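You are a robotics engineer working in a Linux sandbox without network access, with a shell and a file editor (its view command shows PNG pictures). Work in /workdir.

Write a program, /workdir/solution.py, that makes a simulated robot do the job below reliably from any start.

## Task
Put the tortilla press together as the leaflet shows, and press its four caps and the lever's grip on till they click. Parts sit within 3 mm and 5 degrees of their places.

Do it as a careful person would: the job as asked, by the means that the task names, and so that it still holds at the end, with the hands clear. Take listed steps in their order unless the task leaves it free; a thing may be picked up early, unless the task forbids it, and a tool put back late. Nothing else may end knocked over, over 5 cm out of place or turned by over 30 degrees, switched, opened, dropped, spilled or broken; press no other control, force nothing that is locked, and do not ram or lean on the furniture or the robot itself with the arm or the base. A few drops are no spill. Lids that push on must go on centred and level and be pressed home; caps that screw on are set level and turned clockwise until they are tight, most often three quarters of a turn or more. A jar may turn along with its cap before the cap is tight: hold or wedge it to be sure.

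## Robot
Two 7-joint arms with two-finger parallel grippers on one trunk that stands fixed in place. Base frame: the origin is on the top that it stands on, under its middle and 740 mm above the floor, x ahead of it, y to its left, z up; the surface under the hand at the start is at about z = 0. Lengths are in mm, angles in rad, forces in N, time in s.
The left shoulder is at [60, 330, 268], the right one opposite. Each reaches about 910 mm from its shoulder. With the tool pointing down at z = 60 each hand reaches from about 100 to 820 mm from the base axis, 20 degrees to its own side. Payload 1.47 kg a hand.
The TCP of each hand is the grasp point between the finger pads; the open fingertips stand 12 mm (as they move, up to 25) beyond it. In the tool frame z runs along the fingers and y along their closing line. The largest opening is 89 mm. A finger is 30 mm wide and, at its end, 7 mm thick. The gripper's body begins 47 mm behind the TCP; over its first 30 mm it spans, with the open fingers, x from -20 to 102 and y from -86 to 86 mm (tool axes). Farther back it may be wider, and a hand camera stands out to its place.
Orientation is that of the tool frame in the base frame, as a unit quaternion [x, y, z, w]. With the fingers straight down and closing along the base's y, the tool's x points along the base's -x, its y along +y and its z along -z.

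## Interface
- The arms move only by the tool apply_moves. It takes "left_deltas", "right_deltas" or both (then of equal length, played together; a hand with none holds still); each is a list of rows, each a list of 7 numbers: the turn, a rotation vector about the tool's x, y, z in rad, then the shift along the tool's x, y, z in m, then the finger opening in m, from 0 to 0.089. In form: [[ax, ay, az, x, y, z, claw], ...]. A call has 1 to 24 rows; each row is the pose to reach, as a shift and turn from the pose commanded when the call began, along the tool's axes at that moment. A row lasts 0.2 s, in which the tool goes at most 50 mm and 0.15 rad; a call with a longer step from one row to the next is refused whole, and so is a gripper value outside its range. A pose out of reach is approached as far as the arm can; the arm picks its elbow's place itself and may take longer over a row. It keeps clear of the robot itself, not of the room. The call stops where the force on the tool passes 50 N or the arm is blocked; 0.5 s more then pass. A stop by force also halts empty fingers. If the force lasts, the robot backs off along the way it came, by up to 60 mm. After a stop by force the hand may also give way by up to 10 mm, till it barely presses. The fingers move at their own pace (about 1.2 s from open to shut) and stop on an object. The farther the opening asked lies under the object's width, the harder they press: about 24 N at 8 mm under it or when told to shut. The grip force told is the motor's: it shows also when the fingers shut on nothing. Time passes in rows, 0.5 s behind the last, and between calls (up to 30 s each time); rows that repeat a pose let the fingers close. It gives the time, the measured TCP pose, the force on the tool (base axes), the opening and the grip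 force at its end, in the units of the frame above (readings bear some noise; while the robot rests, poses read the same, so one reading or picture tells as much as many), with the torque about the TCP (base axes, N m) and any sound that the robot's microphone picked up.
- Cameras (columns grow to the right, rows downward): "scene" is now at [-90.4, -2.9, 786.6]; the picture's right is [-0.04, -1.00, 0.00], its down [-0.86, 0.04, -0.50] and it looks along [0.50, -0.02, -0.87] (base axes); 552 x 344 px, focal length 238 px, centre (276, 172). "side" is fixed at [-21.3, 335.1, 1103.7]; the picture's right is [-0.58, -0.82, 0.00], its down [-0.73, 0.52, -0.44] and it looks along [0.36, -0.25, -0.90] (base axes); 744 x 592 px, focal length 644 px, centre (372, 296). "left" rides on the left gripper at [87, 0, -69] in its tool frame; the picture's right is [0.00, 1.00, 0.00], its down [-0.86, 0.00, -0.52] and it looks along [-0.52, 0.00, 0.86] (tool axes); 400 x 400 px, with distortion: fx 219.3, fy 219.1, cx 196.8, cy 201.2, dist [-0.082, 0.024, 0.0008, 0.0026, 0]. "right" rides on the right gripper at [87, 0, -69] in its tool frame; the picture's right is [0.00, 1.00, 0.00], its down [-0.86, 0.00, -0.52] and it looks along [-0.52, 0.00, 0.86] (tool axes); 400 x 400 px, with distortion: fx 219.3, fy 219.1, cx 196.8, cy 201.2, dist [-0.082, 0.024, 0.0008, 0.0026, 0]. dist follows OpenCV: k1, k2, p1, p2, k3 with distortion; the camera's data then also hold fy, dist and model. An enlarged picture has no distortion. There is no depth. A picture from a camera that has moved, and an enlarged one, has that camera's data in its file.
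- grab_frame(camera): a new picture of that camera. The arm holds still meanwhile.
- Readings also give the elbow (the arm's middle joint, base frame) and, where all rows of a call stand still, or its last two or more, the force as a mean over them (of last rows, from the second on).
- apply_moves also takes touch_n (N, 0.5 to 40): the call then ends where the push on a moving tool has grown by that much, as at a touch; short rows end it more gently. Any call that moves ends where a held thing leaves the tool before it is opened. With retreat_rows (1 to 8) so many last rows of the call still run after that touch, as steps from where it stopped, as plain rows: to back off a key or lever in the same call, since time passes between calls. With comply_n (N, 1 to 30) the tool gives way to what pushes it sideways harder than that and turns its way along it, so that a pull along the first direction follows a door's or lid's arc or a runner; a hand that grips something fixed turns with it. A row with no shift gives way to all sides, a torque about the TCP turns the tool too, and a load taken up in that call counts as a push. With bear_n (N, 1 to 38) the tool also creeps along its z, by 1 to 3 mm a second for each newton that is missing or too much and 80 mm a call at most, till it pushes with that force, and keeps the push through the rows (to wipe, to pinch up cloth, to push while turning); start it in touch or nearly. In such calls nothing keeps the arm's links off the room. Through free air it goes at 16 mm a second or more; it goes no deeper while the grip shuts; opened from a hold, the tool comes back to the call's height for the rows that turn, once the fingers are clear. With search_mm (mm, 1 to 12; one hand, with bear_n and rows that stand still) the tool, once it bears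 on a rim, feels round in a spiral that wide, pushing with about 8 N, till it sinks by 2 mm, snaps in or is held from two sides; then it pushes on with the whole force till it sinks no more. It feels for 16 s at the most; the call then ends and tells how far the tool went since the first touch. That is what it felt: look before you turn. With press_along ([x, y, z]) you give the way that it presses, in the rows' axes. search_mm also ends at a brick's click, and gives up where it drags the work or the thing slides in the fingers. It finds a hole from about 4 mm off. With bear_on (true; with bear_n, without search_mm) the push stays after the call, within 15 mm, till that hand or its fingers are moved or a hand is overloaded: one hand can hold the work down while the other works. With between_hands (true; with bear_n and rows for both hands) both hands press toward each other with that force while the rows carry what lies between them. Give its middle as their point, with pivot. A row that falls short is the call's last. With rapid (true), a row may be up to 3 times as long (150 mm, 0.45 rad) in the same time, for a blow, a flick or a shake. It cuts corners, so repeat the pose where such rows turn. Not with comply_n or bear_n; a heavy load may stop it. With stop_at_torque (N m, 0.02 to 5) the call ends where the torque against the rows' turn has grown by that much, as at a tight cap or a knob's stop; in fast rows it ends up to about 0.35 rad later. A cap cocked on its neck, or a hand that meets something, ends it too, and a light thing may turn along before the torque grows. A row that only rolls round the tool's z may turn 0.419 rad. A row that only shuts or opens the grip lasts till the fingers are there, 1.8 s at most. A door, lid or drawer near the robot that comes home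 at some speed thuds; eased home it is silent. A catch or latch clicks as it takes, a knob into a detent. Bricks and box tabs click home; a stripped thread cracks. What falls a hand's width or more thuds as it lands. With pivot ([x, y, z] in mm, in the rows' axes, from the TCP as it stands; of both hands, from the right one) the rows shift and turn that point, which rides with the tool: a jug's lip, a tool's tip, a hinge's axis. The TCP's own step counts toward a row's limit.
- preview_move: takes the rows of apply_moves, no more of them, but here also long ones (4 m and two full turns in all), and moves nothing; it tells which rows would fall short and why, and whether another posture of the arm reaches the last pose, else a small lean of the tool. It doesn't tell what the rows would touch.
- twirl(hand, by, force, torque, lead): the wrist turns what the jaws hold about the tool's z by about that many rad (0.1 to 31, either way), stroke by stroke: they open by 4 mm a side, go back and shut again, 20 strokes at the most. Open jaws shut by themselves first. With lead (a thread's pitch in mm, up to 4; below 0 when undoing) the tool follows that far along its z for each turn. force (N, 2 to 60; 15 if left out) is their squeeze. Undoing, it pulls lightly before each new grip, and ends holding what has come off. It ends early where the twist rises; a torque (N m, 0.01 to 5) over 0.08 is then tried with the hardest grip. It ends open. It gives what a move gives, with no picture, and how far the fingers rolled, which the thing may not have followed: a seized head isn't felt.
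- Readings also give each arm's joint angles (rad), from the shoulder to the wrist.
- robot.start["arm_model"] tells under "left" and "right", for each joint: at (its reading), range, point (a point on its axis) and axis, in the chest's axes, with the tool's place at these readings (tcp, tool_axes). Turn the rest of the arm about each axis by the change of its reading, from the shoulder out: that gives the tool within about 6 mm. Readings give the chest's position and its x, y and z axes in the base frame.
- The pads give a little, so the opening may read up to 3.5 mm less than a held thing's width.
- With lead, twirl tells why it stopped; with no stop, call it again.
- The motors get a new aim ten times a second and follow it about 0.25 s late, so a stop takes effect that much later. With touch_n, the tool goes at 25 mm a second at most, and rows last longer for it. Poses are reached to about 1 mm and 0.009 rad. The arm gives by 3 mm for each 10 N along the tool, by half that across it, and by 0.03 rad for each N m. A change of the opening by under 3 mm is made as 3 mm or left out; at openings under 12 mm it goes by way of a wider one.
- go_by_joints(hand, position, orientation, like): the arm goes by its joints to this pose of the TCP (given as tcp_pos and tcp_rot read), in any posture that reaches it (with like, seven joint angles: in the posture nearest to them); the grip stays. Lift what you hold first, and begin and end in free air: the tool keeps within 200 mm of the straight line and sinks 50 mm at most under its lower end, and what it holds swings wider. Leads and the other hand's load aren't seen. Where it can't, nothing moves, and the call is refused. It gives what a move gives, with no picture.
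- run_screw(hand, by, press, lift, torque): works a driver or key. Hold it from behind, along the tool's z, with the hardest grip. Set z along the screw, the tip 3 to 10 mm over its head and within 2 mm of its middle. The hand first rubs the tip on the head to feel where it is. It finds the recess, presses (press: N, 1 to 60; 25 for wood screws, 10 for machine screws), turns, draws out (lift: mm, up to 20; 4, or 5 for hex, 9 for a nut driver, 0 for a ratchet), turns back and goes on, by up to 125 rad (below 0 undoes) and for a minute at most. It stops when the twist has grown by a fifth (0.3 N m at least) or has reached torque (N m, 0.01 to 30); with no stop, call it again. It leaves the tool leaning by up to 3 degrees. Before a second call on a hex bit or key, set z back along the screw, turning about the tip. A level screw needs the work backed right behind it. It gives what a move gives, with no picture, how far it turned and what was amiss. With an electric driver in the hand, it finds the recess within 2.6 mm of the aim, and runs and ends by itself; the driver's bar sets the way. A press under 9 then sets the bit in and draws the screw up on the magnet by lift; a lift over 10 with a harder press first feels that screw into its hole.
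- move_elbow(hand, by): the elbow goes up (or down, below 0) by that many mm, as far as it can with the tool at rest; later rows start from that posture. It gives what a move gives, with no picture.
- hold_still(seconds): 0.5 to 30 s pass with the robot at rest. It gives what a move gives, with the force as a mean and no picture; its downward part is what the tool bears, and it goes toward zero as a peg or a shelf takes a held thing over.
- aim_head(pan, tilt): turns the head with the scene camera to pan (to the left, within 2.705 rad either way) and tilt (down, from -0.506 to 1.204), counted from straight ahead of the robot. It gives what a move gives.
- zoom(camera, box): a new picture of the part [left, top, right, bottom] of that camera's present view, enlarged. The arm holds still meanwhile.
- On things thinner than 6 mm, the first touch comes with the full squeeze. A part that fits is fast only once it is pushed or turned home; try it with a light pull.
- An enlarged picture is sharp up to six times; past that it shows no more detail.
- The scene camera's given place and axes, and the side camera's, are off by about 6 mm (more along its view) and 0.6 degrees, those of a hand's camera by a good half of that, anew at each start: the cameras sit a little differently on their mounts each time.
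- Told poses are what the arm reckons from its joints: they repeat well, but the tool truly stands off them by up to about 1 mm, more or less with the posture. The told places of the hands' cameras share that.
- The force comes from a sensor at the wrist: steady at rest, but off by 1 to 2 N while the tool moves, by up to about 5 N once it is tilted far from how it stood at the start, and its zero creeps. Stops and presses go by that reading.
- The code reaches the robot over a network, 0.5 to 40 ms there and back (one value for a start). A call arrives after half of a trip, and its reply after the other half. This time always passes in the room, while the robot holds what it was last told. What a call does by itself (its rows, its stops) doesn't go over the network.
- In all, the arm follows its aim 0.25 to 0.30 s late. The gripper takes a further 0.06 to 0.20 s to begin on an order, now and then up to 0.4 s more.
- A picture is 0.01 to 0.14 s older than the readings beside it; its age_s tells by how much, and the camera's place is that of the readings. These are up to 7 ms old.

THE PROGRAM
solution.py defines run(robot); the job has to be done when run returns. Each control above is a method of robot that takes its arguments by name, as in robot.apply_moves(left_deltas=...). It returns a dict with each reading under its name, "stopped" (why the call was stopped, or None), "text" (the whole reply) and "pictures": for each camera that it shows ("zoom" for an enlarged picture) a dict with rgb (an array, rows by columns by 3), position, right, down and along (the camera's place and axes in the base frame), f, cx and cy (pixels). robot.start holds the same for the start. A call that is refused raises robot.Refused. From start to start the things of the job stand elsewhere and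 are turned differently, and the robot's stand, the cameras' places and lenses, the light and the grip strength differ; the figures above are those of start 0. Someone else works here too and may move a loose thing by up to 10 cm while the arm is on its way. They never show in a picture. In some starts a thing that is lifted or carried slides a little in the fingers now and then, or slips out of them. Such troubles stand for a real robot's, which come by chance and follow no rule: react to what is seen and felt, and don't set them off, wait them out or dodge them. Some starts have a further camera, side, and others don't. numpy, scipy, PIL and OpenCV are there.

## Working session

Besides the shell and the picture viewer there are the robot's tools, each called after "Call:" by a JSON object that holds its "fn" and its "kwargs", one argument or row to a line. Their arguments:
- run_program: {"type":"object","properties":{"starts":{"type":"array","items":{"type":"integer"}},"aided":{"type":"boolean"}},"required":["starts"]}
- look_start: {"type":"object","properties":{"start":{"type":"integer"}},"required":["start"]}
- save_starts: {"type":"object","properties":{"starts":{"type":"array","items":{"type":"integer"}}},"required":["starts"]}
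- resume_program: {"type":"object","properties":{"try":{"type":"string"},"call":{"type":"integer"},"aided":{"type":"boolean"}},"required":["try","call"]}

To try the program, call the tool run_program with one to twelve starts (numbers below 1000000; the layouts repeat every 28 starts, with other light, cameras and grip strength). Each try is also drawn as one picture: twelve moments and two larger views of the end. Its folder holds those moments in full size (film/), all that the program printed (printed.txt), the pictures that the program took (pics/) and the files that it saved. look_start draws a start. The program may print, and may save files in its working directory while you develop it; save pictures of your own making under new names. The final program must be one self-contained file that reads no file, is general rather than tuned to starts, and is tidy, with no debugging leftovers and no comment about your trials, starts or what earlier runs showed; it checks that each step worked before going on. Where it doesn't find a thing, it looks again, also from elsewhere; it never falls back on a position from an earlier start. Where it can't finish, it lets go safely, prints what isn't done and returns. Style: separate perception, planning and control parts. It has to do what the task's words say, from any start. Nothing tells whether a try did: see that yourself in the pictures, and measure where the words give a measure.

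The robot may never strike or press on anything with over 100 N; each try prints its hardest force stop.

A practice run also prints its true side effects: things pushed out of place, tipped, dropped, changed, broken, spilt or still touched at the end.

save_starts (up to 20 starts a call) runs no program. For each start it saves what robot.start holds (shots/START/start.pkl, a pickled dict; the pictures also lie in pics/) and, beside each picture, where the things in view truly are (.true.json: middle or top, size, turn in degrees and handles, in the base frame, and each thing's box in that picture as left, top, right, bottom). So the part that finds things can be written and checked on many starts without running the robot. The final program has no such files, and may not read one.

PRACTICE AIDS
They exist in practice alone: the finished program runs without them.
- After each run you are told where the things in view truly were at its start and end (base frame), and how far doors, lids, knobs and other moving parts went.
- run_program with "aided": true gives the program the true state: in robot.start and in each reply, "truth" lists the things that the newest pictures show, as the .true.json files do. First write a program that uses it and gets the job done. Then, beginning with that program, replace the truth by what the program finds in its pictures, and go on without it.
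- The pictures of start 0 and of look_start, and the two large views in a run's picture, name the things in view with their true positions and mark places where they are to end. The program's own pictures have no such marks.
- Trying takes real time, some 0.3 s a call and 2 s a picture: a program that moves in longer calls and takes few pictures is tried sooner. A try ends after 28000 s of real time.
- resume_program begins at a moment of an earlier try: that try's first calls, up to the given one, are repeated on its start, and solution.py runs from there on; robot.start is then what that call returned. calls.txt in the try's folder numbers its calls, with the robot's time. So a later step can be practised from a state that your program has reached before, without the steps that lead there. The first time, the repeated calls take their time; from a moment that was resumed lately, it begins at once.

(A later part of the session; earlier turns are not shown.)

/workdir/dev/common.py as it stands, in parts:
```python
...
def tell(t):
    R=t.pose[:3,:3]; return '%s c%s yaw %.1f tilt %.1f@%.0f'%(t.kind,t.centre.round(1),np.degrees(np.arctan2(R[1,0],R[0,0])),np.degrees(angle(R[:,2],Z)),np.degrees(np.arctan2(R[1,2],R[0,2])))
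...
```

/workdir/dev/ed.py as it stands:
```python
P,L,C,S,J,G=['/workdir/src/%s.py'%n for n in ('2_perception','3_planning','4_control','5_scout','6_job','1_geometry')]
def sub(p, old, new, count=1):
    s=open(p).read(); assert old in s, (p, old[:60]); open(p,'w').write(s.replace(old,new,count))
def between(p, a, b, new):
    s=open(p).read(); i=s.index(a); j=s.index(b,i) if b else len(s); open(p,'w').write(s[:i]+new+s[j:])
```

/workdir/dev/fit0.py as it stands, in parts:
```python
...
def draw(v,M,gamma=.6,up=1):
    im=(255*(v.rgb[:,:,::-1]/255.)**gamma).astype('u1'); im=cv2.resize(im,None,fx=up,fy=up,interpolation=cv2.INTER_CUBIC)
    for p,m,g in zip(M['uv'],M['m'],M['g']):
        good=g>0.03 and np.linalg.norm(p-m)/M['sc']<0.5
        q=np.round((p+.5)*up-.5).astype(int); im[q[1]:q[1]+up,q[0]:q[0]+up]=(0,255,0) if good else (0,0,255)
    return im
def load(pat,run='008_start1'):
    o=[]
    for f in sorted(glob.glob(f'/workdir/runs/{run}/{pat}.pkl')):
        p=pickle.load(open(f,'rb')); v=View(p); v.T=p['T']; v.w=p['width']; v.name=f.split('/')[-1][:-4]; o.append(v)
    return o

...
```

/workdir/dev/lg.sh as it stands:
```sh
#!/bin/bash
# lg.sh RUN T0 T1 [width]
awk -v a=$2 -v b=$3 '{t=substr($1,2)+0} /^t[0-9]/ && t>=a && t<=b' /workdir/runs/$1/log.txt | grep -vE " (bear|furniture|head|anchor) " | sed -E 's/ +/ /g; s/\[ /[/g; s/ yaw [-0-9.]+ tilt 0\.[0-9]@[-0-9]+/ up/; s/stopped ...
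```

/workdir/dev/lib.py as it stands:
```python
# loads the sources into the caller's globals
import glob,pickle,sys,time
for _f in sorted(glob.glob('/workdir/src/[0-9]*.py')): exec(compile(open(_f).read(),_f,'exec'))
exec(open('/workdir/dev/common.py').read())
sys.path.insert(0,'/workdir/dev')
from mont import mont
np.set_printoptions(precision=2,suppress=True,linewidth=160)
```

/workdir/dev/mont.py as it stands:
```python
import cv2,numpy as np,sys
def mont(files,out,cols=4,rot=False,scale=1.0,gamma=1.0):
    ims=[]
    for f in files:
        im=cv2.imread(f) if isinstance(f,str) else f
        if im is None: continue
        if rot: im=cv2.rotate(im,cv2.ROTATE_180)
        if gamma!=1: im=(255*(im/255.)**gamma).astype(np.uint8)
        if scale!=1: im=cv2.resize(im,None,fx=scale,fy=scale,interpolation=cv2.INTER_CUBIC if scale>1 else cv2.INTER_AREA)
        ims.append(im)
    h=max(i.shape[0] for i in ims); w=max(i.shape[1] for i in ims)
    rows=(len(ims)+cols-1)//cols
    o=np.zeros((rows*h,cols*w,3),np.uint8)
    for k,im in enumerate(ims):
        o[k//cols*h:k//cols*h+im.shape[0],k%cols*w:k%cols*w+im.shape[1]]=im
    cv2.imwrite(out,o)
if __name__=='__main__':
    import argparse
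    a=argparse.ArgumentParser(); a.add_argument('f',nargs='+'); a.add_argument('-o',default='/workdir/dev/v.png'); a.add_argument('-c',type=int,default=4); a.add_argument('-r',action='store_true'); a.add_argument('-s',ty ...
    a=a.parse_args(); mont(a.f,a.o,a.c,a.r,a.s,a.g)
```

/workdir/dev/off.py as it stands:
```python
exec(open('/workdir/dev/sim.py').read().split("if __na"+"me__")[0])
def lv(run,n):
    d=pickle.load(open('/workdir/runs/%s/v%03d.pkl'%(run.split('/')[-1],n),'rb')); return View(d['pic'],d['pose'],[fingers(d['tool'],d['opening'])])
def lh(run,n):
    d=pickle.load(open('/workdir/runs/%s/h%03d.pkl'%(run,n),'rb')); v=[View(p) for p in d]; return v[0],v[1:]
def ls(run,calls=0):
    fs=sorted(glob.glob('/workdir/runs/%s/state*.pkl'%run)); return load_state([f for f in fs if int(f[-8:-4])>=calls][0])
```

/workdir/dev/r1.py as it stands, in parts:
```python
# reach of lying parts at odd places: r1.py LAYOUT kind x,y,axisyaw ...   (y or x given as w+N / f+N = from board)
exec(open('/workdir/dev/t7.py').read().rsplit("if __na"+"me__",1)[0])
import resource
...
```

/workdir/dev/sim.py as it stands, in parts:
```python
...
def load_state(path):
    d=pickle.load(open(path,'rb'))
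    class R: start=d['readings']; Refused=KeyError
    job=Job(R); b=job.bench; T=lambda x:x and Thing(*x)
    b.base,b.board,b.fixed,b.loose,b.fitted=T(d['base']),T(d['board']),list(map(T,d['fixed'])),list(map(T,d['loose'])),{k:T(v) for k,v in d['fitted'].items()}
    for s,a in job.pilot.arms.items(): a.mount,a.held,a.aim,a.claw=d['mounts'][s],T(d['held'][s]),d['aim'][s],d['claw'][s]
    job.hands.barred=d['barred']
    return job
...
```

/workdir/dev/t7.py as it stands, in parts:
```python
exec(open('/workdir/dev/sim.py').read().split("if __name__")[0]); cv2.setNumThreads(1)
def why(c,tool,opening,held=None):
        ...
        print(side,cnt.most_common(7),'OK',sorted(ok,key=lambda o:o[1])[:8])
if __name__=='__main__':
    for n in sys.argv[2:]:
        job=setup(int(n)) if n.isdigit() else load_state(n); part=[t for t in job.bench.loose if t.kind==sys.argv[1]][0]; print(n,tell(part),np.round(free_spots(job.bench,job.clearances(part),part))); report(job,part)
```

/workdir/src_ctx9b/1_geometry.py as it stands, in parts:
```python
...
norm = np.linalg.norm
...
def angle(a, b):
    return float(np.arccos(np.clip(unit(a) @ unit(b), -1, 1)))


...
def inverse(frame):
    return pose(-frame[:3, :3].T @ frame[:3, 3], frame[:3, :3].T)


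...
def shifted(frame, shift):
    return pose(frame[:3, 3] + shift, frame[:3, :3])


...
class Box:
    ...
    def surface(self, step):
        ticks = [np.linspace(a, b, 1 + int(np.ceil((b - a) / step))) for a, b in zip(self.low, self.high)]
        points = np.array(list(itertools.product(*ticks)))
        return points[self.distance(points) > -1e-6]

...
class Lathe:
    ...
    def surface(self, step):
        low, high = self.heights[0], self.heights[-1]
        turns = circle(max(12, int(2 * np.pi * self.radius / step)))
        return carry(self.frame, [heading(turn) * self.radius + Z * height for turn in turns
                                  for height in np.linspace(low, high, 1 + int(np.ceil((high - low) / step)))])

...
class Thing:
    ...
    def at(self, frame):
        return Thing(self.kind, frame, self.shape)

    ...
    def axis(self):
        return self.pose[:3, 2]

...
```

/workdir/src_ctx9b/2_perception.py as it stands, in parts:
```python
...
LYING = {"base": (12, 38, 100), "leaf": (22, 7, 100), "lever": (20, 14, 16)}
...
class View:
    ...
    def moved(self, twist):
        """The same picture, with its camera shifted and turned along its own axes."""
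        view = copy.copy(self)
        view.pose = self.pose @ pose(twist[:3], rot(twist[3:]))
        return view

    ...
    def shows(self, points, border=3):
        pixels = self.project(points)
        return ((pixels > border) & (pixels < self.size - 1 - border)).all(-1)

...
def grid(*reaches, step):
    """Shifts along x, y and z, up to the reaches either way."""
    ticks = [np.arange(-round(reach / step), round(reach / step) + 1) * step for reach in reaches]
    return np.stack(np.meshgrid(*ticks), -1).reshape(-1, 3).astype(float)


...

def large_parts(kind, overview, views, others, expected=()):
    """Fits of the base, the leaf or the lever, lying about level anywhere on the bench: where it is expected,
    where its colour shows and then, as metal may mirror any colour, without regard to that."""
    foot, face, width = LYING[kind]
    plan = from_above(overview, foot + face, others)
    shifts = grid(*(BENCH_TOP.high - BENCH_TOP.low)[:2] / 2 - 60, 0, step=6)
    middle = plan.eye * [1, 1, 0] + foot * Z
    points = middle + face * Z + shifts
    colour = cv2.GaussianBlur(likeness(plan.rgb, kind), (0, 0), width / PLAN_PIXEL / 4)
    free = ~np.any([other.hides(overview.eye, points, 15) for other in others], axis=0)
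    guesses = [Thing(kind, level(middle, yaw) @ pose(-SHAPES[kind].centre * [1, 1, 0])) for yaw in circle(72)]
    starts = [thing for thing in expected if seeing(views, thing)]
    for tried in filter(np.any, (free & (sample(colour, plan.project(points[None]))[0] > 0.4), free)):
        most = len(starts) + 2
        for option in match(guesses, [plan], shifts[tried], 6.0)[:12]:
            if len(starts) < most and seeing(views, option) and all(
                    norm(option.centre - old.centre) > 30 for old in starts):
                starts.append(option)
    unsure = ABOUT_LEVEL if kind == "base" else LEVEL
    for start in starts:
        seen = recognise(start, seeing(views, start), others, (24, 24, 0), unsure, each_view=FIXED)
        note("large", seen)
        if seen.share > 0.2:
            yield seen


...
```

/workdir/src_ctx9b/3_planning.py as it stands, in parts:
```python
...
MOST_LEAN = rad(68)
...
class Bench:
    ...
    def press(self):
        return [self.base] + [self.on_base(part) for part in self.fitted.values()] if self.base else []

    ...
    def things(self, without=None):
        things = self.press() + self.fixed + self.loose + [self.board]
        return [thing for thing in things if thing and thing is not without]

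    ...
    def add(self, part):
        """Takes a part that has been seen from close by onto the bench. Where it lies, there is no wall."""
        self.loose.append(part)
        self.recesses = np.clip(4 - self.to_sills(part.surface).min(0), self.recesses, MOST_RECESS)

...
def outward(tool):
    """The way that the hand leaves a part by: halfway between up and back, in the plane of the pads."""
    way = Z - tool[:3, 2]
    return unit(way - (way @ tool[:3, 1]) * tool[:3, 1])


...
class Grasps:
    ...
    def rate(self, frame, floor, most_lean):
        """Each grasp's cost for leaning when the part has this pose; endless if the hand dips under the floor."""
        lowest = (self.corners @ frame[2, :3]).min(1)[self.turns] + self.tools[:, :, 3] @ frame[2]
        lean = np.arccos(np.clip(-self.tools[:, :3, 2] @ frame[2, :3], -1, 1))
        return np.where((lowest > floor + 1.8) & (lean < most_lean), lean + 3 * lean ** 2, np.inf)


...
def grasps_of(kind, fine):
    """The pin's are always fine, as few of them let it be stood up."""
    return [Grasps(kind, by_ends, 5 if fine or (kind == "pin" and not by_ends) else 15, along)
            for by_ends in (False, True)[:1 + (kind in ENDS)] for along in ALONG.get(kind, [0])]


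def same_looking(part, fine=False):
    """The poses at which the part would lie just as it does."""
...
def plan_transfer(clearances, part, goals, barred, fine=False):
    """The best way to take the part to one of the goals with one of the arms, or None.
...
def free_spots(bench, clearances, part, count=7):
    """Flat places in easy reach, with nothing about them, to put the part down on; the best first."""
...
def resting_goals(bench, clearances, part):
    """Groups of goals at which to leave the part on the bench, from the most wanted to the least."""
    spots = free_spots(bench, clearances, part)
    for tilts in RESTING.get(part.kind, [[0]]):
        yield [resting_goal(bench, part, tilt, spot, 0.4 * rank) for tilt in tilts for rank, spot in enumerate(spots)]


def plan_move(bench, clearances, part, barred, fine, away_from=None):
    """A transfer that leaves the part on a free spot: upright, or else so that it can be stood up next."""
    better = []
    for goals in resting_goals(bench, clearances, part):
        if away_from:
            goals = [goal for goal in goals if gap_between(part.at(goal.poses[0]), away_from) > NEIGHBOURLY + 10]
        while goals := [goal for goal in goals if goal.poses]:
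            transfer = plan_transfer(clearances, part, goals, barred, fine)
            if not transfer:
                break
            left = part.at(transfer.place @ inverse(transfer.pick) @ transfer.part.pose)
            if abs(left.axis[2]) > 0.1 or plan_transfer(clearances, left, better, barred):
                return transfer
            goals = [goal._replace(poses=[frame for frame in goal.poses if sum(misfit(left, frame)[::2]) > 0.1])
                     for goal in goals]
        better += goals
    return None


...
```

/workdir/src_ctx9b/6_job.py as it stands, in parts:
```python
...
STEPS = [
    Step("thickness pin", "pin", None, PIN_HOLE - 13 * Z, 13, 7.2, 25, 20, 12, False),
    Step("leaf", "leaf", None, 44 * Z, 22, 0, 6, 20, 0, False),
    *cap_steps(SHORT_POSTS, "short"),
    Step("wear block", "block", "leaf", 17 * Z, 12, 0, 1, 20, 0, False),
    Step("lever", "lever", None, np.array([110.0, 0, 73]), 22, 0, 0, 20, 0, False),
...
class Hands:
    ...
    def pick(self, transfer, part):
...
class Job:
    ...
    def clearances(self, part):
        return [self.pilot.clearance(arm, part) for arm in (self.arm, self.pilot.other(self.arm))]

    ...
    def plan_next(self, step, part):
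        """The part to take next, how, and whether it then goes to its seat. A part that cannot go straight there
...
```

```bash
cd /workdir; cat dev/build.py; cat dev/hooks.py 2>/dev/null | head -150; cat dev/x10.py; df -h . | tail -1; du -sh runs
```

```text
import glob,sys
src='\n\n\n'.join(open(f).read().strip('\n') for f in sorted(glob.glob('/workdir/src/[0-9]*.py')))+'\n'
a=sys.argv[1:]
if a and a[0]=='final':
    import re,ast
    tree=ast.parse(src); drop=set()
    for n in ast.walk(tree):
        if isinstance(n,ast.Expr) and isinstance(n.value,ast.Call) and getattr(n.value.func,'id','')=='note': drop|=set(range(n.lineno,n.end_lineno+1))
        if isinstance(n,ast.FunctionDef) and n.name=='note': drop|=set(range(n.lineno,n.end_lineno+3))
    src=''.join(l for i,l in enumerate(src.splitlines(True),1) if i not in drop)
else:
    src+='\nAIDED_SURVEY=%s; VERBOSE=%s; SAVE=%s\n'%('aided' in a,'verbose' in a,'nosave' not in a)+open('/workdir/dev/common.py').read()+open('/workdir/dev/hooks.py').read()
    for f in a:
        if f.endswith('.py'): src+='\n'+open(f).read()
compile(src,'solution.py','exec')
open('/workdir/solution.py','w').write(src); print(len(src.splitlines()),'lines')
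# ---------------- development hooks ----------------
import pickle, time, traceback, resource
np.set_printoptions(precision=1, suppress=True, linewidth=200)
DEV = dict(n=0, job=None)
def _fmt(w):
    if isinstance(w, Fit) and w.thing is None: return 'NOTHING'
    if isinstance(w, Fit): return '[%s sh %.2f sc %.0f]' % (tell(w.thing), w.share, w.score)
    if isinstance(w, Thing): return tell(w)
    if isinstance(w, Transfer): return 'cost %.1f %s pick %s lean %.0f place %s lean %.0f open %.0f' % (w.cost, w.side, w.pick[:3,3], np.degrees(angle(w.pick[:3,2],-Z)), w.place[:3,3], np.degrees(angle(w.place[:3,2],-Z)), w.opening)
    if isinstance(w, np.ndarray) and w.shape == (6,): return '%s%s' % (w[:3], np.degrees(w[3:]))
    if isinstance(w, float): return '%.2f' % w
    if isinstance(w, str) and 'as much as was asked' in w: return 'TOUCH'
    return str(w)[:110]
LOG = open('log.txt', 'w', buffering=1)
def note(*words):
    j = DEV['job']; line = 't%.0f c%d v%d ' % (j.link.readings['t'], DEV.get('calls', 0), DEV['n']) + ' '.join(_fmt(w) for w in words)
    LOG.write(line + '\n')
    mb = resource.getrusage(0).ru_maxrss // 1024
    if mb > DEV.get('mb', 0) + 25: DEV['mb'] = mb; LOG.write('MEM %d MB\n' % mb)
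    if words[0] == 'SETBACK' and not isinstance(words[1], Setback): LOG.write(traceback.format_exc()); print('BUG', traceback.format_exc()[-300:])
    if VERBOSE or (words[0] == 'SETBACK' and DEV.setdefault('sb', []).append(0) is None and len(DEV['sb']) < 9): print(line.replace('SETBACK ', '').replace('the ', '').replace('stopped', '')[:100])
    for w in words:
        if isinstance(w, Fit) and SAVE and w.thing:
            DEV['k'] = DEV.get('k', 0) + 1
            im = np.hstack([draw(v, [w.thing], scale=400 / v.rgb.shape[0]) for v in w.views[:4]])
            cv2.imwrite('fit%03d_v%d_%s.jpg' % (DEV['k'], DEV['n'], words[0].replace(' ', '_')), im)
_call = Link.__call__
def _logged(self, control, **a):
    r = _call(self, control, **a); DEV['calls'] = DEV.get('calls', 0) + 1
    extra = {k: v for k, v in r.items() if 'sound' in k or 'heard' in k}
    if r.get('stopped') and 'as much as was asked' not in r['stopped'] or extra: note('  !', control, r.get('stopped'), extra)
    if control == 'preview_move' and 'every row' not in r['text']: LOG.write(r['text'][:400] + '\n')
    if 'truth' in r and r['truth']: DEV['truth'] = r['truth']
    CALLS.write('%d %s %s\n' % (DEV['calls'], control, ' | '.join(r['text'].split('\n'))[:1500]))
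    if control == 'zoom': DEV['pic'] = r['pictures']['zoom']
    return r
CALLS = open('replies.txt', 'w', buffering=1)
Link.__call__ = _logged
_look = Arm.look
def _saving(self, points):
    v = _look(self, points); DEV['n'] += 1
    if SAVE: pickle.dump(dict(pic=DEV['pic'], pose=v.pose, tool=self.tool, opening=self.opening, side=self.side, truth=DEV.get('truth')), open('v%03d.pkl' % DEV['n'], 'wb'))
    return v
Arm.look = _saving
_hlook = Head.look
def _hsaving(self):
    w, t = _hlook(self); DEV['h'] = DEV.get('h', 0) + 1
    if SAVE: pickle.dump([dict(rgb=v.rgb.astype('u1'), position=v.eye, right=v.pose[:3,0], down=v.pose[:3,1], along=v.pose[:3,2], f=v.focal, cx=v.middle[0]+.5, cy=v.middle[1]+.5) for v in [w] + t], open('h%03d.pkl' % DEV['h'], 'wb'))
    return w, t
Head.look = _hsaving
_adv = Job.advance
def _saving_state(self, step):
    _dump(self); return _adv(self, step)
def _dump(j):
    T = lambda t: (t.kind, t.pose)
    b = j.bench
    if b.base: pickle.dump(dict(base=T(b.base), board=T(b.board), fixed=[T(t) for t in b.fixed], loose=[T(t) for t in b.loose], fitted={k: T(t) for k, t in b.fitted.items()}, mounts={s: a.mount for s, a in j.pilot.arms.items()}, head=j.scout.head.correction, held={s: a.held and T(a.held) for s, a in j.pilot.arms.items()}, aim={s: a.aim for s, a in j.pilot.arms.items()}, claw={s: a.claw for s, a in j.pilot.arms.items()}, readings={k: v for k, v in j.link.readings.items() if k not in ('pictures', 'truth')}, barred=j.hands.barred), open('state%04d.pkl' % DEV.get('calls', 0), 'wb'))
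Job.advance = _saving_state
_pn = Job.plan_next
def _pn2(self, step, part):
    _dump(self); t0 = time.process_time(); r = _pn(self, step, part)
    if time.process_time() - t0 > 10: note('slow plan', time.process_time() - t0)
    return r
Job.plan_next = _pn2
def run(robot):
    job = DEV['job'] = Job(robot)
    try: main(job)
    except Exception: print(traceback.format_exc()[-400:]); LOG.write(traceback.format_exc())
def main(job): job.do(); note('END', job.faults, 'cpu', time.process_time())
def restore(job, path):
    d=pickle.load(open(path,'rb')); b=job.bench; T=lambda x:x and Thing(*x)
    b.base,b.board,b.fixed,b.loose,b.fitted=T(d['base']),T(d['board']),list(map(T,d['fixed'])),list(map(T,d['loose'])),{k:T(v) for k,v in d['fitted'].items()}
    for s,a in job.pilot.arms.items(): a.mount,a.held=d['mounts'][s],T(d['held'][s]); a.claw=d['claw'][s]
    job.scout.head.correction,job.scout.head.calibrated=d['head'],True; job.surveyed=True
    return d
# practice only: resumes with the first DONE steps taken as fitted, and runs UPTO steps
def main(job):
    for s in STEPS[:DONE]:
        job.bench.fitted[s.name]=Thing(s.kind,(job.bench.fitted[s.anchor].pose if s.anchor else np.eye(4))@pose(s.seat))
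    del STEPS[UPTO:]
    _col=Scout.survey
    def survey(self,wanted,hints):
        if UPTO<2:
            for k,n in dict(cap=4,grip=1,block=1,leaf=1,lever=1).items(): wanted[k]=n
        return _col(self,wanted,hints)
    Scout.survey=survey
    job.do(); note('END', job.faults, 'cpu', time.process_time())
/dev/vda        252G  8.8G   73G  11% /
7.3G	runs
```

```bash
cd /workdir; grep -nE "plan |DROPPED" runs/042_start211/log.txt | sed -E 's/ +/ /g' | cut -c1-220 | tail -14; ls runs/042_start211/state* | tail -8
```

```text
255:t1175 c757 v105 plan cap c[233.4 83. 19.4] yaw 45.3 tilt 179.7@172 cost 0.6 left pick [233.5 82.9 38.9] lean 0 place [233. 83.4 38.5] lean 0 open 47 False
262:t1220 c788 v109 plan cap c[233.6 83.1 19.2] yaw 44.9 tilt 179.5@-149 cost -0.3 left pick [233.7 83.2 38.6] lean 0 place [233. 83.4 38.5] lean 0 open 47 False
269:t1262 c819 v113 plan cap c[233.6 83.1 19.4] yaw -0.0 tilt 179.8@-152 cost -0.3 left pick [233.6 83.2 38.9] lean 0 place [233. 83.4 38.5] lean 0 open 47 False
276:t1306 c850 v117 plan cap c[237.7 79.5 19.4] yaw -0.0 tilt 179.7@-135 cost -0.3 left pick [237.7 79.6 38.9] lean 0 place [233. 83.4 38.5] lean 0 open 47 False
283:t1348 c881 v121 plan cap c[233.3 82.9 19.7] yaw 45.0 tilt 179.7@-135 cost -0.3 left pick [233.4 83. 39.1] lean 0 place [233. 83.4 38.5] lean 0 open 47 False
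290:t1390 c912 v125 plan cap c[233. 82.7 19.3] yaw 44.8 tilt 179.7@168 cost 0.9 left pick [233.1 82.6 38.8] lean 0 place [233. 83.4 38.5] lean 0 open 47 False
297:t1432 c943 v129 plan cap c[233.2 82.5 19.4] yaw -0.0 tilt 179.7@-137 cost -0.3 left pick [233.2 82.5 38.9] lean 0 place [233. 83.4 38.5] lean 0 open 47 False
304:t1474 c974 v133 plan cap c[233.3 83.2 19.4] yaw 0.0 tilt 179.7@165 cost 0.3 left pick [233.4 83.2 38.9] lean 0 place [233. 83.4 38.5] lean 0 open 47 False
311:t1517 c1005 v137 plan cap c[233.5 83. 19.6] yaw 45.1 tilt 179.8@170 cost 1.1 left pick [233.6 83. 39.1] lean 0 place [233. 83.4 38.5] lean 0 open 47 False
318:t1564 c1036 v141 plan cap c[233.4 83.4 19.4] yaw 45.0 tilt 179.7@-166 cost -0.3 left pick [233.5 83.4 38.9] lean 0 place [233. 83.4 38.5] lean 0 open 47 False
325:t1612 c1067 v145 plan cap c[233.3 83.1 19.6] yaw 45.0 tilt 179.6@169 cost 1.0 left pick [233.4 83.1 39.1] lean 0 place [233. 83.4 38.5] lean 0 open 47 False
332:t1654 c1098 v149 plan cap c[233.2 82.7 19.5] yaw 45.4 tilt 179.7@-161 cost -0.3 left pick [233.3 82.7 39. ] lean 0 place [233. 83.4 38.5] lean 0 open 47 False
339:t1702 c1129 v153 plan cap c[233.3 83.5 19.2] yaw 45.2 tilt 179.7@-163 cost -0.3 left pick [233.4 83.5 38.6] lean 0 place [233. 83.4 38.5] lean 0 open 47 False
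346:t1748 c1161 v157 plan cap c[233.4 83.5 19.5] yaw 44.9 tilt 179.7@-153 cost -0.3 left pick [233.5 83.5 39. ] lean 0 place [233. 83.4 38.5] lean 0 open 47 False
runs/042_start211/state1059.pkl
runs/042_start211/state1067.pkl
runs/042_start211/state1090.pkl
runs/042_start211/state1098.pkl
runs/042_start211/state1121.pkl
runs/042_start211/state1129.pkl
runs/042_start211/state1153.pkl
runs/042_start211/state1161.pkl
```

```bash
cd /workdir; export OMP_NUM_THREADS=1 OPENBLAS_NUM_THREADS=1; cat > /tmp/a.py <<'E'
exec(open('/workdir/dev/off.py').read())
job=load_state('/workdir/runs/042_start211/state1161.pkl'); b=job.bench
for t in b.things(): print(tell(t))
part=min([t for t in b.loose if t.kind=='cap'],key=lambda t:norm(t.centre-[233,83,19]))
cl=job.clearances(part)
print(np.round(free_spots(b,cl,part)))
better=[]
for goals in resting_goals(b,cl,part):
    t0=time.time()
    tr=plan_transfer(cl,part,goals,[],False)
    print(len(goals), tr and (round(tr.cost,1),tr.side,np.degrees(angle(tr.pick[:3,2],-Z)).round(),np.degrees(angle(tr.place[:3,2],-Z)).round(),tr.place[:3,3].round()), round(time.time()-t0))
    if tr:
        left = part.at(tr.place @ inverse(tr.pick) @ tr.part.pose); print('  left',tell(left), bool(plan_transfer(cl,left,better,[])))
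    better+=goals
E
python /tmp/a.py; grep -nE "plan |DROPPED" runs/042_start211/log.txt | sed -E 's/ +/ /g' | cut -c1-220 | head -16
```

```text
base c[371.9  29.9  62.5] yaw -90.4 tilt 0.0@-48
pin c[371.4 -52.1  42.5] yaw -90.4 tilt 0.0@-48
leaf c[372.4  41.5  64.8] yaw -90.4 tilt 0.0@-48
cap c[412.5 135.2  76.3] yaw -90.4 tilt 0.0@-48
stands c[ 337.9 -203.3   18.3] yaw -0.4 tilt 0.1@-73
leaflet c[612.8 332.8 132.2] yaw 0.1 tilt 29.7@-3
lever c[ 369.2 -169.7   36.1] yaw -0.3 tilt 0.1@-23
block c[ 423.3 -250.3   21.1] yaw -7.3 tilt 0.2@31
cap c[ 130.9 -251.7    7. ] yaw -0.0 tilt 0.5@167
cap c[ 167.9 -181.7    7.3] yaw 0.0 tilt 0.2@5
grip c[498.  -22.5  29.4] yaw 0.0 tilt 0.2@-165
cap c[233.4  83.5  19.5] yaw 44.9 tilt 179.7@-153
board c[352.7  42.6   4.6] yaw -0.4 tilt 0.1@-73
[[ 233.   83.   12.]
 [ 232.    3.   12.]
 [ 232.  -77.   12.]
 [ 233.  163.   12.]
 [ 153.  104.    0.]
 [ 311. -297.    0.]
 [ 295.  383.    0.]]
7 None 0
42 None 0
14 None 0
7 (np.float64(0.9), 'right', np.float64(0.0), np.float64(0.0), array([233.,  83.,  38.])) 0
  left cap c[233.   83.4  19. ] yaw -180.0 tilt 180.0@-0 False
27:t146 c99 v24 plan pin c[ 216.1 -175.8 26. ] yaw -0.0 tilt 0.0@26 cost 2.1 left pick [ 216.1 -175.8 57.5] lean 0 place [371.3 -52.6 81.2] lean 0 open 32 True
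31:t174 c116 v25 DROPPED pin from [326. -88. 145.] v 105 [([301.0, -127.0, 20.0], 90)]
59:t244 c155 v31 plan pin c[ 300.8 -126.8 19.7] yaw 11.0 tilt 90.0@-79 cost 0.3 right pick [ 301.9 -132.7 38.7] lean 0 place [212.3 -22.5 39. ] lean 0 open 32 False
63:t278 c172 v32 DROPPED pin from [190. 24. 121.] v 76 [([204.0, -13.0, 20.0], 90)]
78:t317 c196 v36 plan pin c[203.2 -12.8 19.4] yaw -4.7 tilt 89.7@-95 cost 12.1 left pick [201.8 -29.7 42.1] lean 40 place [ 326.6 -281.1 30.7] lean 50 open 32 False
85:t371 c232 v40 plan pin c[ 311.2 -297.5 13.6] yaw 0.0 tilt 0.1@-74 cost 2.0 left pick [ 311.2 -297.6 45.1] lean 0 place [371.3 -52.6 81.2] lean 0 open 32 True
97:t424 c271 v46 plan leaf c[382.7 267.8 31.2] yaw -0.2 tilt 0.8@-86 cost -0.0 left pick [378.6 267.5 54.5] lean 1 place [372. 45.4 88.1] lean 0 open 48 True
100:t449 c287 v47 DROPPED leaf from [373. -16. 132.] v 99 [([372.0, 44.0, 74.0], 8)]
114:t475 c305 v49 plan leaf c[371.7 43.9 75.2] yaw -77.5 tilt 8.7@-51 cost 0.2 left pick [373.1 45.1 98.8] lean 9 place [372. 45.4 88.1] lean 0 open 48 True
125:t551 c343 v55 plan cap c[146.8 52.3 7.3] yaw 0.0 tilt 0.2@-57 cost 0.4 left pick [146.9 52.2 26.7] lean 0 place [412.6 135.1 95.7] lean 0 open 47 True
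129:t579 c361 v56 DROPPED cap from [295. 98. 114.] v 88 []
140:t607 c379 v58 plan cap c[267. 92.9 30.6] yaw -2.4 tilt 46.9@180 cost 4.2 left pick [255. 92.9 50.1] lean 32 place [412.6 141.2 98.4] lean 15 open 47 True
153:t651 c402 v61 plan cap c[263.3 88.3 18.8] yaw -0.0 tilt 0.5@-90 cost -0.3 right pick [263.3 88.1 38.1] lean 0 place [412.6 135.1 95.7] lean 0 open 47 True
173:t714 c450 v67 plan cap c[145.2 -96.4 6.3] yaw 0.0 tilt 0.3@-66 cost 0.1 right pick [145.2 -96.5 25.7] lean 0 place [332.6 135.6 95.7] lean 0 open 47 True
176:t743 c467 v68 DROPPED cap from [378. 191. 113.] v 136 []
187:t770 c485 v70 plan cap c[309.6 109.9 49.6] yaw -0.0 tilt 179.7@-126 cost 1.7 left pick [300.7 110.7 69.1] lean 0 place [226.6 77. 38.5] lean 0 open 47 False
```

```bash
cd /workdir; export OMP_NUM_THREADS=1 OPENBLAS_NUM_THREADS=1; cat > /tmp/a.py <<'E'
exec(open('/workdir/dev/t7.py').read().split("if __name__=='__main__':\n    for n")[0].replace('.split("if __name__")','.split("if __na"+"me__")'))
job=load_state('/workdir/runs/042_start211/state1161.pkl'); b=job.bench
part=min([t for t in b.loose if t.kind=='cap'],key=lambda t:norm(t.centre-[233,83,19]))
cl=job.clearances(part)
groups=list(resting_goals(b,cl,part))
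for gi in (1,2):
  for G in grasps_of('cap',False):
    fr=same_looking(part)[0]
    ap=G.costs+G.rate(fr,part.surface[:,2].min(),MOST_LEAN)
    for g in groups[gi][::7]:
        ag=G.rate(g.poses[0],g.floor,g.lean); ok=np.isfinite(ap+ag)
        print(gi,G.width,np.degrees(angle(g.poses[0][:3,2],Z)).round(),np.isfinite(ap).sum(),ok.sum(),sorted({(round(np.degrees(angle((fr@T)[:3,2],-Z))),round(np.degrees(angle((g.poses[0]@T)[:3,2],-Z)))) for T in G.tools[ok]}))
G=grasps_of('cap',False)[0]; g=groups[2][0]
for c in cl:
    cnt=collections.Counter()
    for fr in same_looking(part):
        for g in groups[2][::7]:
            ok=np.flatnonzero(np.isfinite(G.rate(fr,part.surface[:,2].min(),MOST_LEAN)+G.rate(g.poses[0],g.floor,g.lean)))
            for i in ok:
                T=fr@G.tools[i]
                for d in (0,20,55,110):
                    w=why(c,shifted(T,d*outward(T)),G.width+7)
                    if w: cnt['%s@%d'%(w,d)]+=1; break
                else: cnt['ok']+=1
    print(c.side,cnt)
E
python /tmp/a.py; python dev/sim.py 19
```

```text
1 31.0 15.0 276 0 []
1 31.0 15.0 276 0 []
1 31.0 30.0 276 0 []
1 31.0 30.0 276 0 []
1 31.0 45.0 276 0 []
1 31.0 45.0 276 0 []
1 14.0 15.0 0 0 []
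1 14.0 15.0 0 0 []
1 14.0 30.0 0 0 []
1 14.0 30.0 0 0 []
1 14.0 45.0 0 0 []
1 14.0 45.0 0 0 []
2 31.0 90.0 276 2 [(60, 30)]
2 31.0 90.0 276 0 []
2 14.0 90.0 0 0 []
2 14.0 90.0 0 0 []
right Counter({'IK@0': 12, 'L-arm@0': 6, 'L-mast@0': 6, 'L-base@0': 4, 'h-base@0': 2, 'h-leaf@0': 2})
left Counter({'IK@0': 26, 'L-mast@0': 4, 'h-base@0': 2})
19 pin>l2/10/10(0@232,-148) pin:l2/0/0 Pl0 lea:l-0/0/0 cap>r12/60/30(90@232,132) cap>r3/30/15(45@232,132) cap:r-0/0/0 Pr0 cap:l-0/0/0 Pl0 blo:r1/0/0 lev:r0/0/0 cap:r0/0/0 Pr0 cap:r0/0/0 Pr0 gri:l10/60/30 Pr0l0 27s
```

```bash
cd /workdir; export OMP_NUM_THREADS=1 OPENBLAS_NUM_THREADS=1; cp -r src src_ctx10a; cat > /tmp/e.py <<'E'
exec(open('/workdir/dev/ed.py').read())
sub(L,'''            if abs(left.axis[2]) > 0.1 or plan_transfer(clearances, left, better, barred):''','''            stays = abs(left.axis[2]) < 0.1 or left.axis[2] < -0.99
            if not stays or plan_transfer(clearances, left, better, barred):''')
E
python /tmp/e.py; cat > /tmp/a.py <<'E'
exec(open('/workdir/dev/off.py').read())
job=load_state('/workdir/runs/042_start211/state1161.pkl'); b=job.bench
part=min([t for t in b.loose if t.kind=='cap'],key=lambda t:norm(t.centre-[233,83,19]))
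t0=time.time()
taken,tr,st=job.plan_next(STEPS[3],part)
print(tr and (round(tr.cost,1),tr.side,np.degrees(angle(tr.pick[:3,2],-Z)).round(),np.degrees(angle(tr.place[:3,2],-Z)).round(),tr.place[:3,3].round()), round(time.time()-t0))
E
python /tmp/a.py; cat dev/r1.py
```

```text
(np.float64(2.4), 'left', np.float64(0.0), np.float64(0.0), array([295., 383.,  26.])) 6
# reach of lying parts at odd places: r1.py LAYOUT kind x,y,axisyaw ...   (y or x given as w+N / f+N = from board)
exec(open('/workdir/dev/t7.py').read().rsplit("if __na"+"me__",1)[0])
import resource
def lying(kind,x,y,yaw):
    t=Thing(kind,level(ORIGIN,rad(yaw))@pose(ORIGIN,rot(Y*np.pi/2))); t=t.at(shifted(t.pose,np.array([x,y,0])-t.centre))
    return t.at(shifted(t.pose,-Z*t.surface[:,2].min()))
n,kind=int(sys.argv[1]),sys.argv[2]
for a in sys.argv[3:]:
    job=setup(n); b=job.bench; step=[s for s in STEPS if s.kind==kind][0]
    for s in STEPS[:STEPS.index(step)]:
        b.loose.remove([t for t in b.loose if t.kind==s.kind][0]); b.fitted[s.name]=Thing(s.kind,inverse(b.base.pose)@job.seat(s))
    b.loose.remove([t for t in b.loose if t.kind==kind][0])
    x,y,yaw=eval(a,dict(w=b.board.centre[1],f=b.board.centre[0])); g=lying(kind,x,y,yaw); b.add(g); t0=time.time(); out=[]
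    [teleport(a,parked(a).tool,89) for a in job.pilot.arms.values()]
    for arm in job.pilot.arms.values(): out.append('v%d'%len(plan_viewpoints(job.pilot.clearance(arm,g),g,(66,48))))
    part,tr,st=job.plan_next(step,g)
    if tr:
        out.append('%s%s%s%.0f/%.0f/%.0f'%(part.kind[:3],':' if st else '>',tr.side[0],tr.cost,np.degrees(angle(tr.pick[:3,2],-Z)),np.degrees(angle(tr.place[:3,2],-Z))))
        arm=job.pilot.arms[tr.side]; teleport(arm,arm.aim,tr.opening); hop(job,arm,shifted(tr.pick,55*outward(tr.pick)),'pick',out)
        b.loose.remove(part); arm.held=part.at(inverse(tr.pick)@tr.part.pose); teleport(arm,shifted(tr.pick,40*outward(tr.pick)),held_faces(arm.held).width)
        hop(job,arm,shifted(tr.place,Z*30),'place',out)
    else: out.append('NONE')
    print(n,kind,round(x),round(y),yaw,b.recesses.round(),*out,'%.0fs %dMB'%(time.time()-t0,resource.getrusage(0).ru_maxrss/1024),flush=True)
    if not tr and os.environ.get('WHY'): report(job,g)
```

```bash
cd /workdir; for s in 205 206 201; do echo == $s; grep -nE "DROPPED|SETBACK" runs/042_start$s/log.txt | sed -E 's/ +/ /g' | cut -c1-170 | tail -7; ls runs/042_start$s/h*.pkl | tail -1; ls runs/042_start$s/state* | tail -1; done; cat dev/common.py | head -40; cat dev/lib.py
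```

```text
== 205
165:t717 c435 v70 SETBACK the leaf is not to be seen where it seemed to be
188:t831 c479 v86 SETBACK the leaf is not to be seen
210:t921 c522 v102 SETBACK the leaf is not to be seen
232:t997 c565 v118 SETBACK the leaf is not to be seen
255:t1072 c608 v134 SETBACK the leaf is not to be seen
277:t1158 c651 v150 SETBACK the leaf is not to be seen
300:t1246 c694 v166 SETBACK the leaf is not to be seen
runs/042_start205/h014.pkl
runs/042_start205/state0651.pkl
== 206
177:t1052 c618 v110 SETBACK the leaf is not to be seen where it seemed to be
207:t1207 c675 v130 SETBACK the leaf is not to be seen
237:t1385 c732 v150 SETBACK the leaf is not to be seen
265:t1535 c783 v168 SETBACK the leaf is not to be seen
296:t1679 c839 v188 SETBACK the leaf is not to be seen
324:t1837 c890 v206 SETBACK the leaf is not to be seen
352:t1974 c940 v224 SETBACK the leaf is not to be seen
runs/042_start206/h014.pkl
runs/042_start206/state0890.pkl
== 201
527:t2773 c1329 v260 SETBACK the lever is not to be seen where it seemed to be
539:t2857 c1356 v266 SETBACK the lever is not to be seen where it seemed to be
551:t2938 c1383 v272 SETBACK the lever is not to be seen where it seemed to be
563:t3026 c1410 v278 SETBACK the lever is not to be seen where it seemed to be
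575:t3111 c1437 v284 SETBACK the lever is not to be seen where it seemed to be
604:t3334 c1518 v310 SETBACK the lever is not to be seen
635:t3614 c1606 v338 SETBACK the lever is not to be seen
runs/042_start201/h035.pkl
runs/042_start201/state1518.pkl
KIND={'press base':'base','thickness pin':'pin','press leaf':'leaf','wear block':'block','press lever':'lever','post cap':'cap','lever grip':'grip','press board':'board','leaflet':'leaflet'}
def from_truth(t):
    k=KIND[t['name']]; c=np.array(t['centre'],float); yaw=rad(t['yaw']); sh=SHAPES[k]
    if k=='leaflet':
        return Thing(k,pose([c[0]-96,c[1],0],rot(Y*LEAFLET_LEAN)))
    if k=='board': return Thing(k,level(c*[1,1,0],yaw+np.pi/2))
    R=rot(Z*yaw); m=sh.centre.copy()
    if k=='base': m[2]=49
    return Thing(k,pose(c-R@m,R))
def tell(t):
    R=t.pose[:3,:3]; return '%s c%s yaw %.1f tilt %.1f@%.0f'%(t.kind,t.centre.round(1),np.degrees(np.arctan2(R[1,0],R[0,0])),np.degrees(angle(R[:,2],Z)),np.degrees(np.arctan2(R[1,2],R[0,2])))
def draw(view,things,others=(),gamma=.7,scale=1):
    im=(255*(view.rgb[:,:,::-1]/255)**gamma).astype('u1'); im=np.ascontiguousarray(cv2.resize(im,None,fx=scale,fy=scale,interpolation=cv2.INTER_AREA if scale<1 else cv2.INTER_CUBIC))
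    for t in things:
        o=Outline(t,view,[x for x in others if x is not t]); m,b=o.find_edges(.9)
        for (u,v),g in zip((o.pixels+.5)*scale,b*np.exp(-(m/.6)**4)): cv2.circle(im,(int(u),int(v)),0,(0,255,0) if g>.5 else (255,0,255),-1)
    return im
# loads the sources into the caller's globals
import glob,pickle,sys,time
for _f in sorted(glob.glob('/workdir/src/[0-9]*.py')): exec(compile(open(_f).read(),_f,'exec'))
exec(open('/workdir/dev/common.py').read())
sys.path.insert(0,'/workdir/dev')
from mont import mont
np.set_printoptions(precision=2,suppress=True,linewidth=160)
```

```bash
cd /workdir; export OMP_NUM_THREADS=1 OPENBLAS_NUM_THREADS=1; cat > /tmp/a.py <<'E'
exec(open('/workdir/dev/off.py').read())
ims=[]
for s,h,st,c in (('205',14,651,None),('206',14,890,None),('201',35,1518,None)):
    run='042_start'+s; job=ls(run,st); ov,vs=lh(run,h); b=job.bench
    tr=pickle.load(open(sorted(glob.glob('/workdir/runs/%s/v*.pkl'%run))[-1],'rb'))['truth']
    print(s,[(t['name'],t['centre'],t['yaw'],t['tilt']) for t in tr if t['name'] in('press leaf','press lever','wear block')])
    c=b.base.centre if s!='201' else np.array([344,-311,40.])
    v=max(vs,key=lambda v:v.shows(c+grid(120,120,0,step=30)).mean()); im=draw(v,[]); ims.append(cv2.resize(im,(600,450)))
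cv2.imwrite('/workdir/dev/v.png',np.hstack(ims))
E
python /tmp/a.py
```

```text
205 [('press leaf', [372.0, 46.0, 87.0], -39.0, 0), ('wear block', [444.0, -361.0, 19.0], -104.0, 12), ('press lever', [361.0, -253.0, 36.0], 0.0, 0)]
206 [('press leaf', [377.0, 173.0, 87.0], -39.0, 0), ('wear block', [504.0, 43.0, 23.0], 58.0, 0), ('press lever', [369.0, -120.0, 36.0], 0.0, 0)]
201 [('press leaf', [371.0, -108.0, 65.0], -90.0, 0), ('wear block', [381.0, -264.0, 52.0], 167.0, 90), ('press lever', [344.0, -311.0, 40.0], 16.0, 28)]
```

View /workdir/dev/v.png

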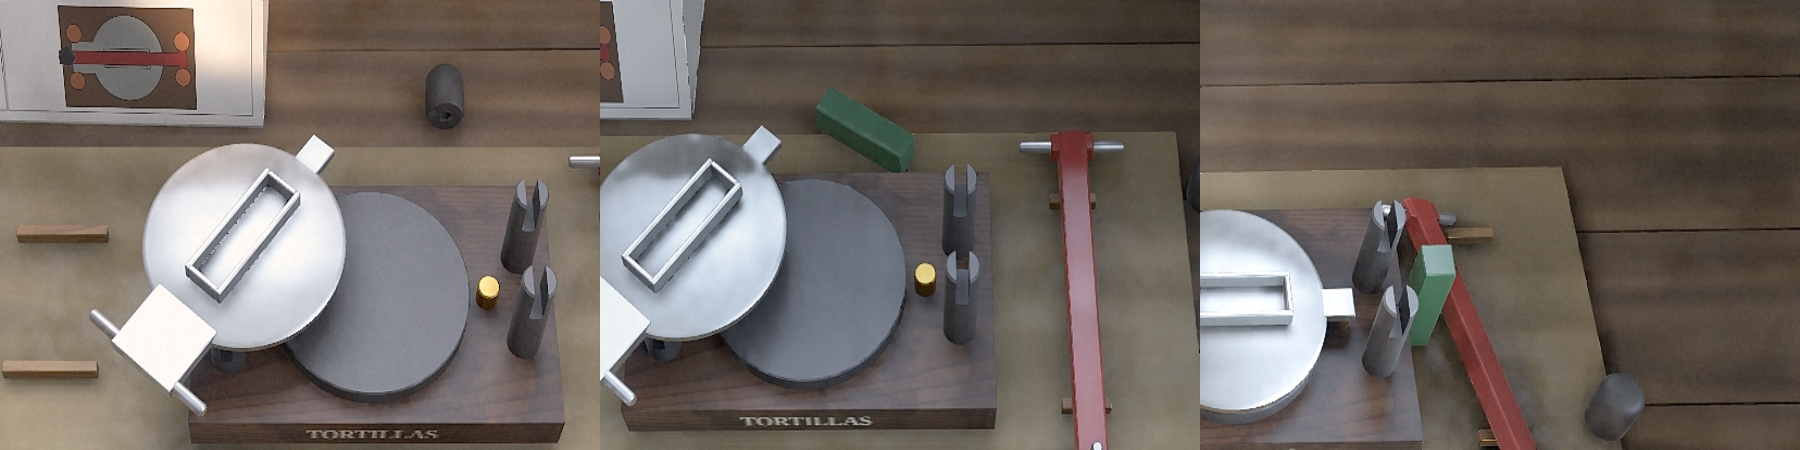

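```bash
cd /workdir; export OMP_NUM_THREADS=1 OPENBLAS_NUM_THREADS=1; cat > /tmp/e.py <<'E'
exec(open('/workdir/dev/ed.py').read())
sub(P,'''def large_parts(kind, overview, views, others, expected=()):
    """Fits of the base, the leaf or the lever, lying about level anywhere on the bench: where it is expected,
    where its colour shows and then, as metal may mirror any colour, without regard to that."""
    foot, face, width = LYING[kind]
''','''def large_parts(kind, overview, views, others, expected=(), raised=0.0):
    """Fits of the base, the leaf or the lever, lying about level anywhere on the bench or raised over it: where it is
    expected, where its colour shows and then, as metal may mirror any colour, without regard to that."""
    foot, face, width = np.add(LYING[kind], (raised, 0, 0))
''')
E
python /tmp/e.py; cat > /tmp/a.py <<'E'
exec(open('/workdir/dev/off.py').read())
def note(*w): print('   ',tell(w[1].thing),round(w[1].share,2),round(w[1].score))
for s,h,st,kind in (('205',14,651,'leaf'),('206',14,890,'leaf'),('201',35,1518,'lever')):
    run='042_start'+s; job=ls(run,st); ov,vs=lh(run,h); b=job.bench
    cor=pickle.load(open('/workdir/runs/%s/state%04d.pkl'%(run,st),'rb'))['head']; ov=ov.moved(cor); vs=[v.moved(cor) for v in vs]
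    for raised,others in ((0,b.fixed+b.press()),(45,b.fixed)):
        t0=time.time(); print(s,raised); list(large_parts(kind,ov,vs,others,raised=raised)); print(round(time.time()-t0))
E
python /tmp/a.py; bash dev/lg.sh 042_start201 2600 2860 200
```

```text
205 0
    leaf c[  46.8 -274.1   30.8] yaw -10.1 tilt 0.0@-68 0.06 -384
    leaf c[ 46.8 274.   30.8] yaw 8.5 tilt 0.0@-114 0.06 -362
    leaf c[ 267.7 -256.3   30.8] yaw 0.0 tilt 0.2@-90 0.18 -785
    leaf c[183.4   1.3  30.8] yaw 89.2 tilt 0.0@-179 0.13 -487
5
205 45
    leaf c[370.3  42.8  75.7] yaw -39.3 tilt 0.4@-112 0.49 217
2
206 0
    leaf c[487.4 253.3  30.8] yaw 88.9 tilt 0.2@-4 0.17 -531
    leaf c[487.7 297.5  30.9] yaw 84.9 tilt 0.1@-175 0.11 -643
    leaf c[ 377.9 -104.1   30.8] yaw -178.3 tilt 0.0@-137 0.11 -909
    leaf c[ 271.8 -107.9   30.7] yaw 0.1 tilt 0.2@-68 0.14 -1219
9
206 45
    leaf c[371.3 187.4  76.6] yaw -39.9 tilt 0.9@-140 0.52 482
4
201 0
    lever c[ 335.8 -307.8   36.1] yaw 16.2 tilt 0.0@-166 0.24 -224
    lever c[ 268.5 -329.5   36.1] yaw 17.5 tilt 0.0@-162 0.09 -316
    lever c[ 230.2 -467.5   36.1] yaw -87.1 tilt 0.0@-89 0.14 -300
    lever c[ 230.5 -486.5   36.1] yaw -90.2 tilt 0.0@-86 0.14 -243
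4
201 45
    lever c[ 313.5 -288.7   81.1] yaw -163.8 tilt 0.0@9 0.21 -275
    lever c[ 330.1 -284.    81. ] yaw 16.1 tilt 0.1@16 0.22 -256
    lever c[ 210.3 -427.1   81.1] yaw 92.7 tilt 0.0@-81 0.13 -334
    lever c[ 373.7 -114.5   81. ] yaw -88.8 tilt 0.0@-106 0.23 -253
3
t2630 c1284 v248 follow base [base c[372. -120.3 62.9] up sh 0.60 sc 808] [0.3 -0.1 -0.3]
t2630 c1284 v248 large [lever c[327.5 -314.6 36.1] up sh 0.22 sc -255]
t2642 c1290 v250 examine [lever c[326.8 -313.6 35.7] yaw 16.5 tilt 1.0@-164 sh 0.26 sc -326]
t2642 c1290 v250 examine aslant [lever c[343.8 -310.7 41.4] yaw 16.5 tilt 26.1@-76 sh 0.52 sc 263]
t2642 c1290 v250 spot [cap c[207. -197.5 19.1] yaw -0.0 tilt 2.8@-113 sh 0.60 sc 32]
t2642 c1290 v250 spot [cap c[365.8 237.1 6.9] yaw 1.0 tilt 92.2@-179 sh 0.68 sc 47]
t2642 c1290 v250 spot [grip c[318.7 -400. 29. ] yaw 0.0 tilt 1.0@111 sh 0.55 sc 25]
t2678 c1296 v252 examine [grip c[314.3 -398.3 30. ] up sh 0.82 sc 136]
t2689 c1302 v254 examine [lever c[343.9 -310.8 40.8] yaw 16.4 tilt 27.0@-76 sh 0.57 sc 395]
t2689 c1302 v254 examine aslant [lever c[341.9 -302.6 24.1] yaw 16.4 tilt 152.7@104 sh 0.58 sc 386]
t2689 c1302 v254 SETBACK the lever is not to be seen where it seemed to be
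t2689 c1302 v254 STEP lever
t2720 c1311 v254 follow base [base c[372. -120.2 62.9] up sh 0.60 sc 802] [0.3 -0.1 -0.3]
t2720 c1311 v254 large [lever c[327.4 -314.6 36.1] up sh 0.21 sc -259]
t2732 c1317 v256 examine [lever c[325.9 -313.8 36.1] up sh 0.25 sc -346]
t2732 c1317 v256 examine aslant [lever c[344.1 -310.5 41.7] yaw 16.6 tilt 26.5@-76 sh 0.53 sc 288]
t2732 c1317 v256 spot [cap c[207. -197.6 19.1] yaw -0.0 tilt 2.6@-117 sh 0.61 sc 34]
t2732 c1317 v256 spot [cap c[365.6 237. 7. ] yaw 1.0 tilt 91.5@-180 sh 0.66 sc 43]
t2732 c1317 v256 spot [grip c[319.1 -400.1 29. ] yaw 0.0 tilt 1.6@154 sh 0.55 sc 25]
t2763 c1323 v258 examine [grip c[314.3 -398.4 30.1] up sh 0.84 sc 144]
t2773 c1329 v260 examine [lever c[344. -310.7 40.7] yaw 16.5 tilt 27.0@-76 sh 0.56 sc 372]
t2773 c1329 v260 examine aslant [lever c[342.1 -302.5 24.2] yaw 16.5 tilt 152.9@104 sh 0.57 sc 369]
t2773 c1329 v260 SETBACK the lever is not to be seen where it seemed to be
t2773 c1329 v260 STEP lever
t2805 c1338 v260 follow base [base c[372. -120.3 62.9] up sh 0.60 sc 805] [0.3 -0.1 -0.3]
t2805 c1338 v260 large [lever c[328.1 -314.4 36.2] up sh 0.21 sc -260]
t2817 c1344 v262 examine [lever c[326.9 -313.8 35.6] yaw 16.4 tilt 1.0@-164 sh 0.23 sc -378]
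t2817 c1344 v262 examine aslant [lever c[344.2 -310.9 42. ] yaw 16.6 tilt 26.2@-76 sh 0.53 sc 298]
t2817 c1344 v262 spot [cap c[207. -197.5 19.1] yaw -0.0 tilt 2.9@-109 sh 0.60 sc 33]
t2817 c1344 v262 spot [cap c[365.8 237.1 7. ] yaw 2.0 tilt 92.3@-179 sh 0.69 sc 49]
t2817 c1344 v262 spot [grip c[319.1 -400.3 29. ] yaw -0.0 tilt 1.2@71 sh 0.58 sc 30]
t2848 c1350 v264 examine [grip c[314.1 -398.4 29.9] up sh 0.84 sc 145]
t2857 c1356 v266 examine [lever c[343.9 -310.6 40.9] yaw 16.5 tilt 27.1@-76 sh 0.57 sc 394]
t2857 c1356 v266 examine aslant [lever c[341.9 -302.5 24.4] yaw 16.5 tilt 152.9@104 sh 0.58 sc 378]
t2857 c1356 v266 SETBACK the lever is not to be seen where it seemed to be
t2857 c1356 v266 STEP lever
```

```bash
cd /workdir; for s in 203 204 208; do echo == $s; grep -nE "DROPPED|SETBACK|STEP" runs/042_start$s/log.txt | sed -E 's/ +/ /g' | cut -c1-170 | grep -B4 -m1 "no way"; ls runs/042_start$s/state* | tail -1; done; tail -3 runs/042_start208/calls.txt | cut -c1-200
```

```text
== 203
267:t1108 c688 v112 SETBACK dropped
268:t1108 c688 v112 STEP wear block
277:t1132 c706 v114 SETBACK the block is not to be seen where it seemed to be
278:t1132 c706 v114 STEP wear block
287:t1156 c721 v116 SETBACK there is no way to take the block
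runs/042_start203/state0801.pkl
== 204
232:t1007 c548 v86 STEP wear block
238:t1042 c570 v89 DROPPED block from [ 385. -117. 137.] v 56 [([384.0, -143.0, 23.0], 90)]
239:t1042 c570 v89 SETBACK dropped
240:t1042 c570 v89 STEP wear block
250:t1067 c594 v93 SETBACK there is no way to take the block
runs/042_start204/state0692.pkl
== 208
146:t732 c446 v67 SETBACK dropped
147:t732 c446 v67 STEP cap 1 on the short posts
158:t778 c470 v71 SETBACK the cap is not to be seen where it seemed to be
159:t778 c470 v71 STEP cap 1 on the short posts
170:t805 c485 v73 SETBACK there is no way to take the cap
runs/042_start208/state0565.pkl
565 1056.2 s zoom
566 1087.8 s apply_moves
567 1090.0 s go_by_joints
```

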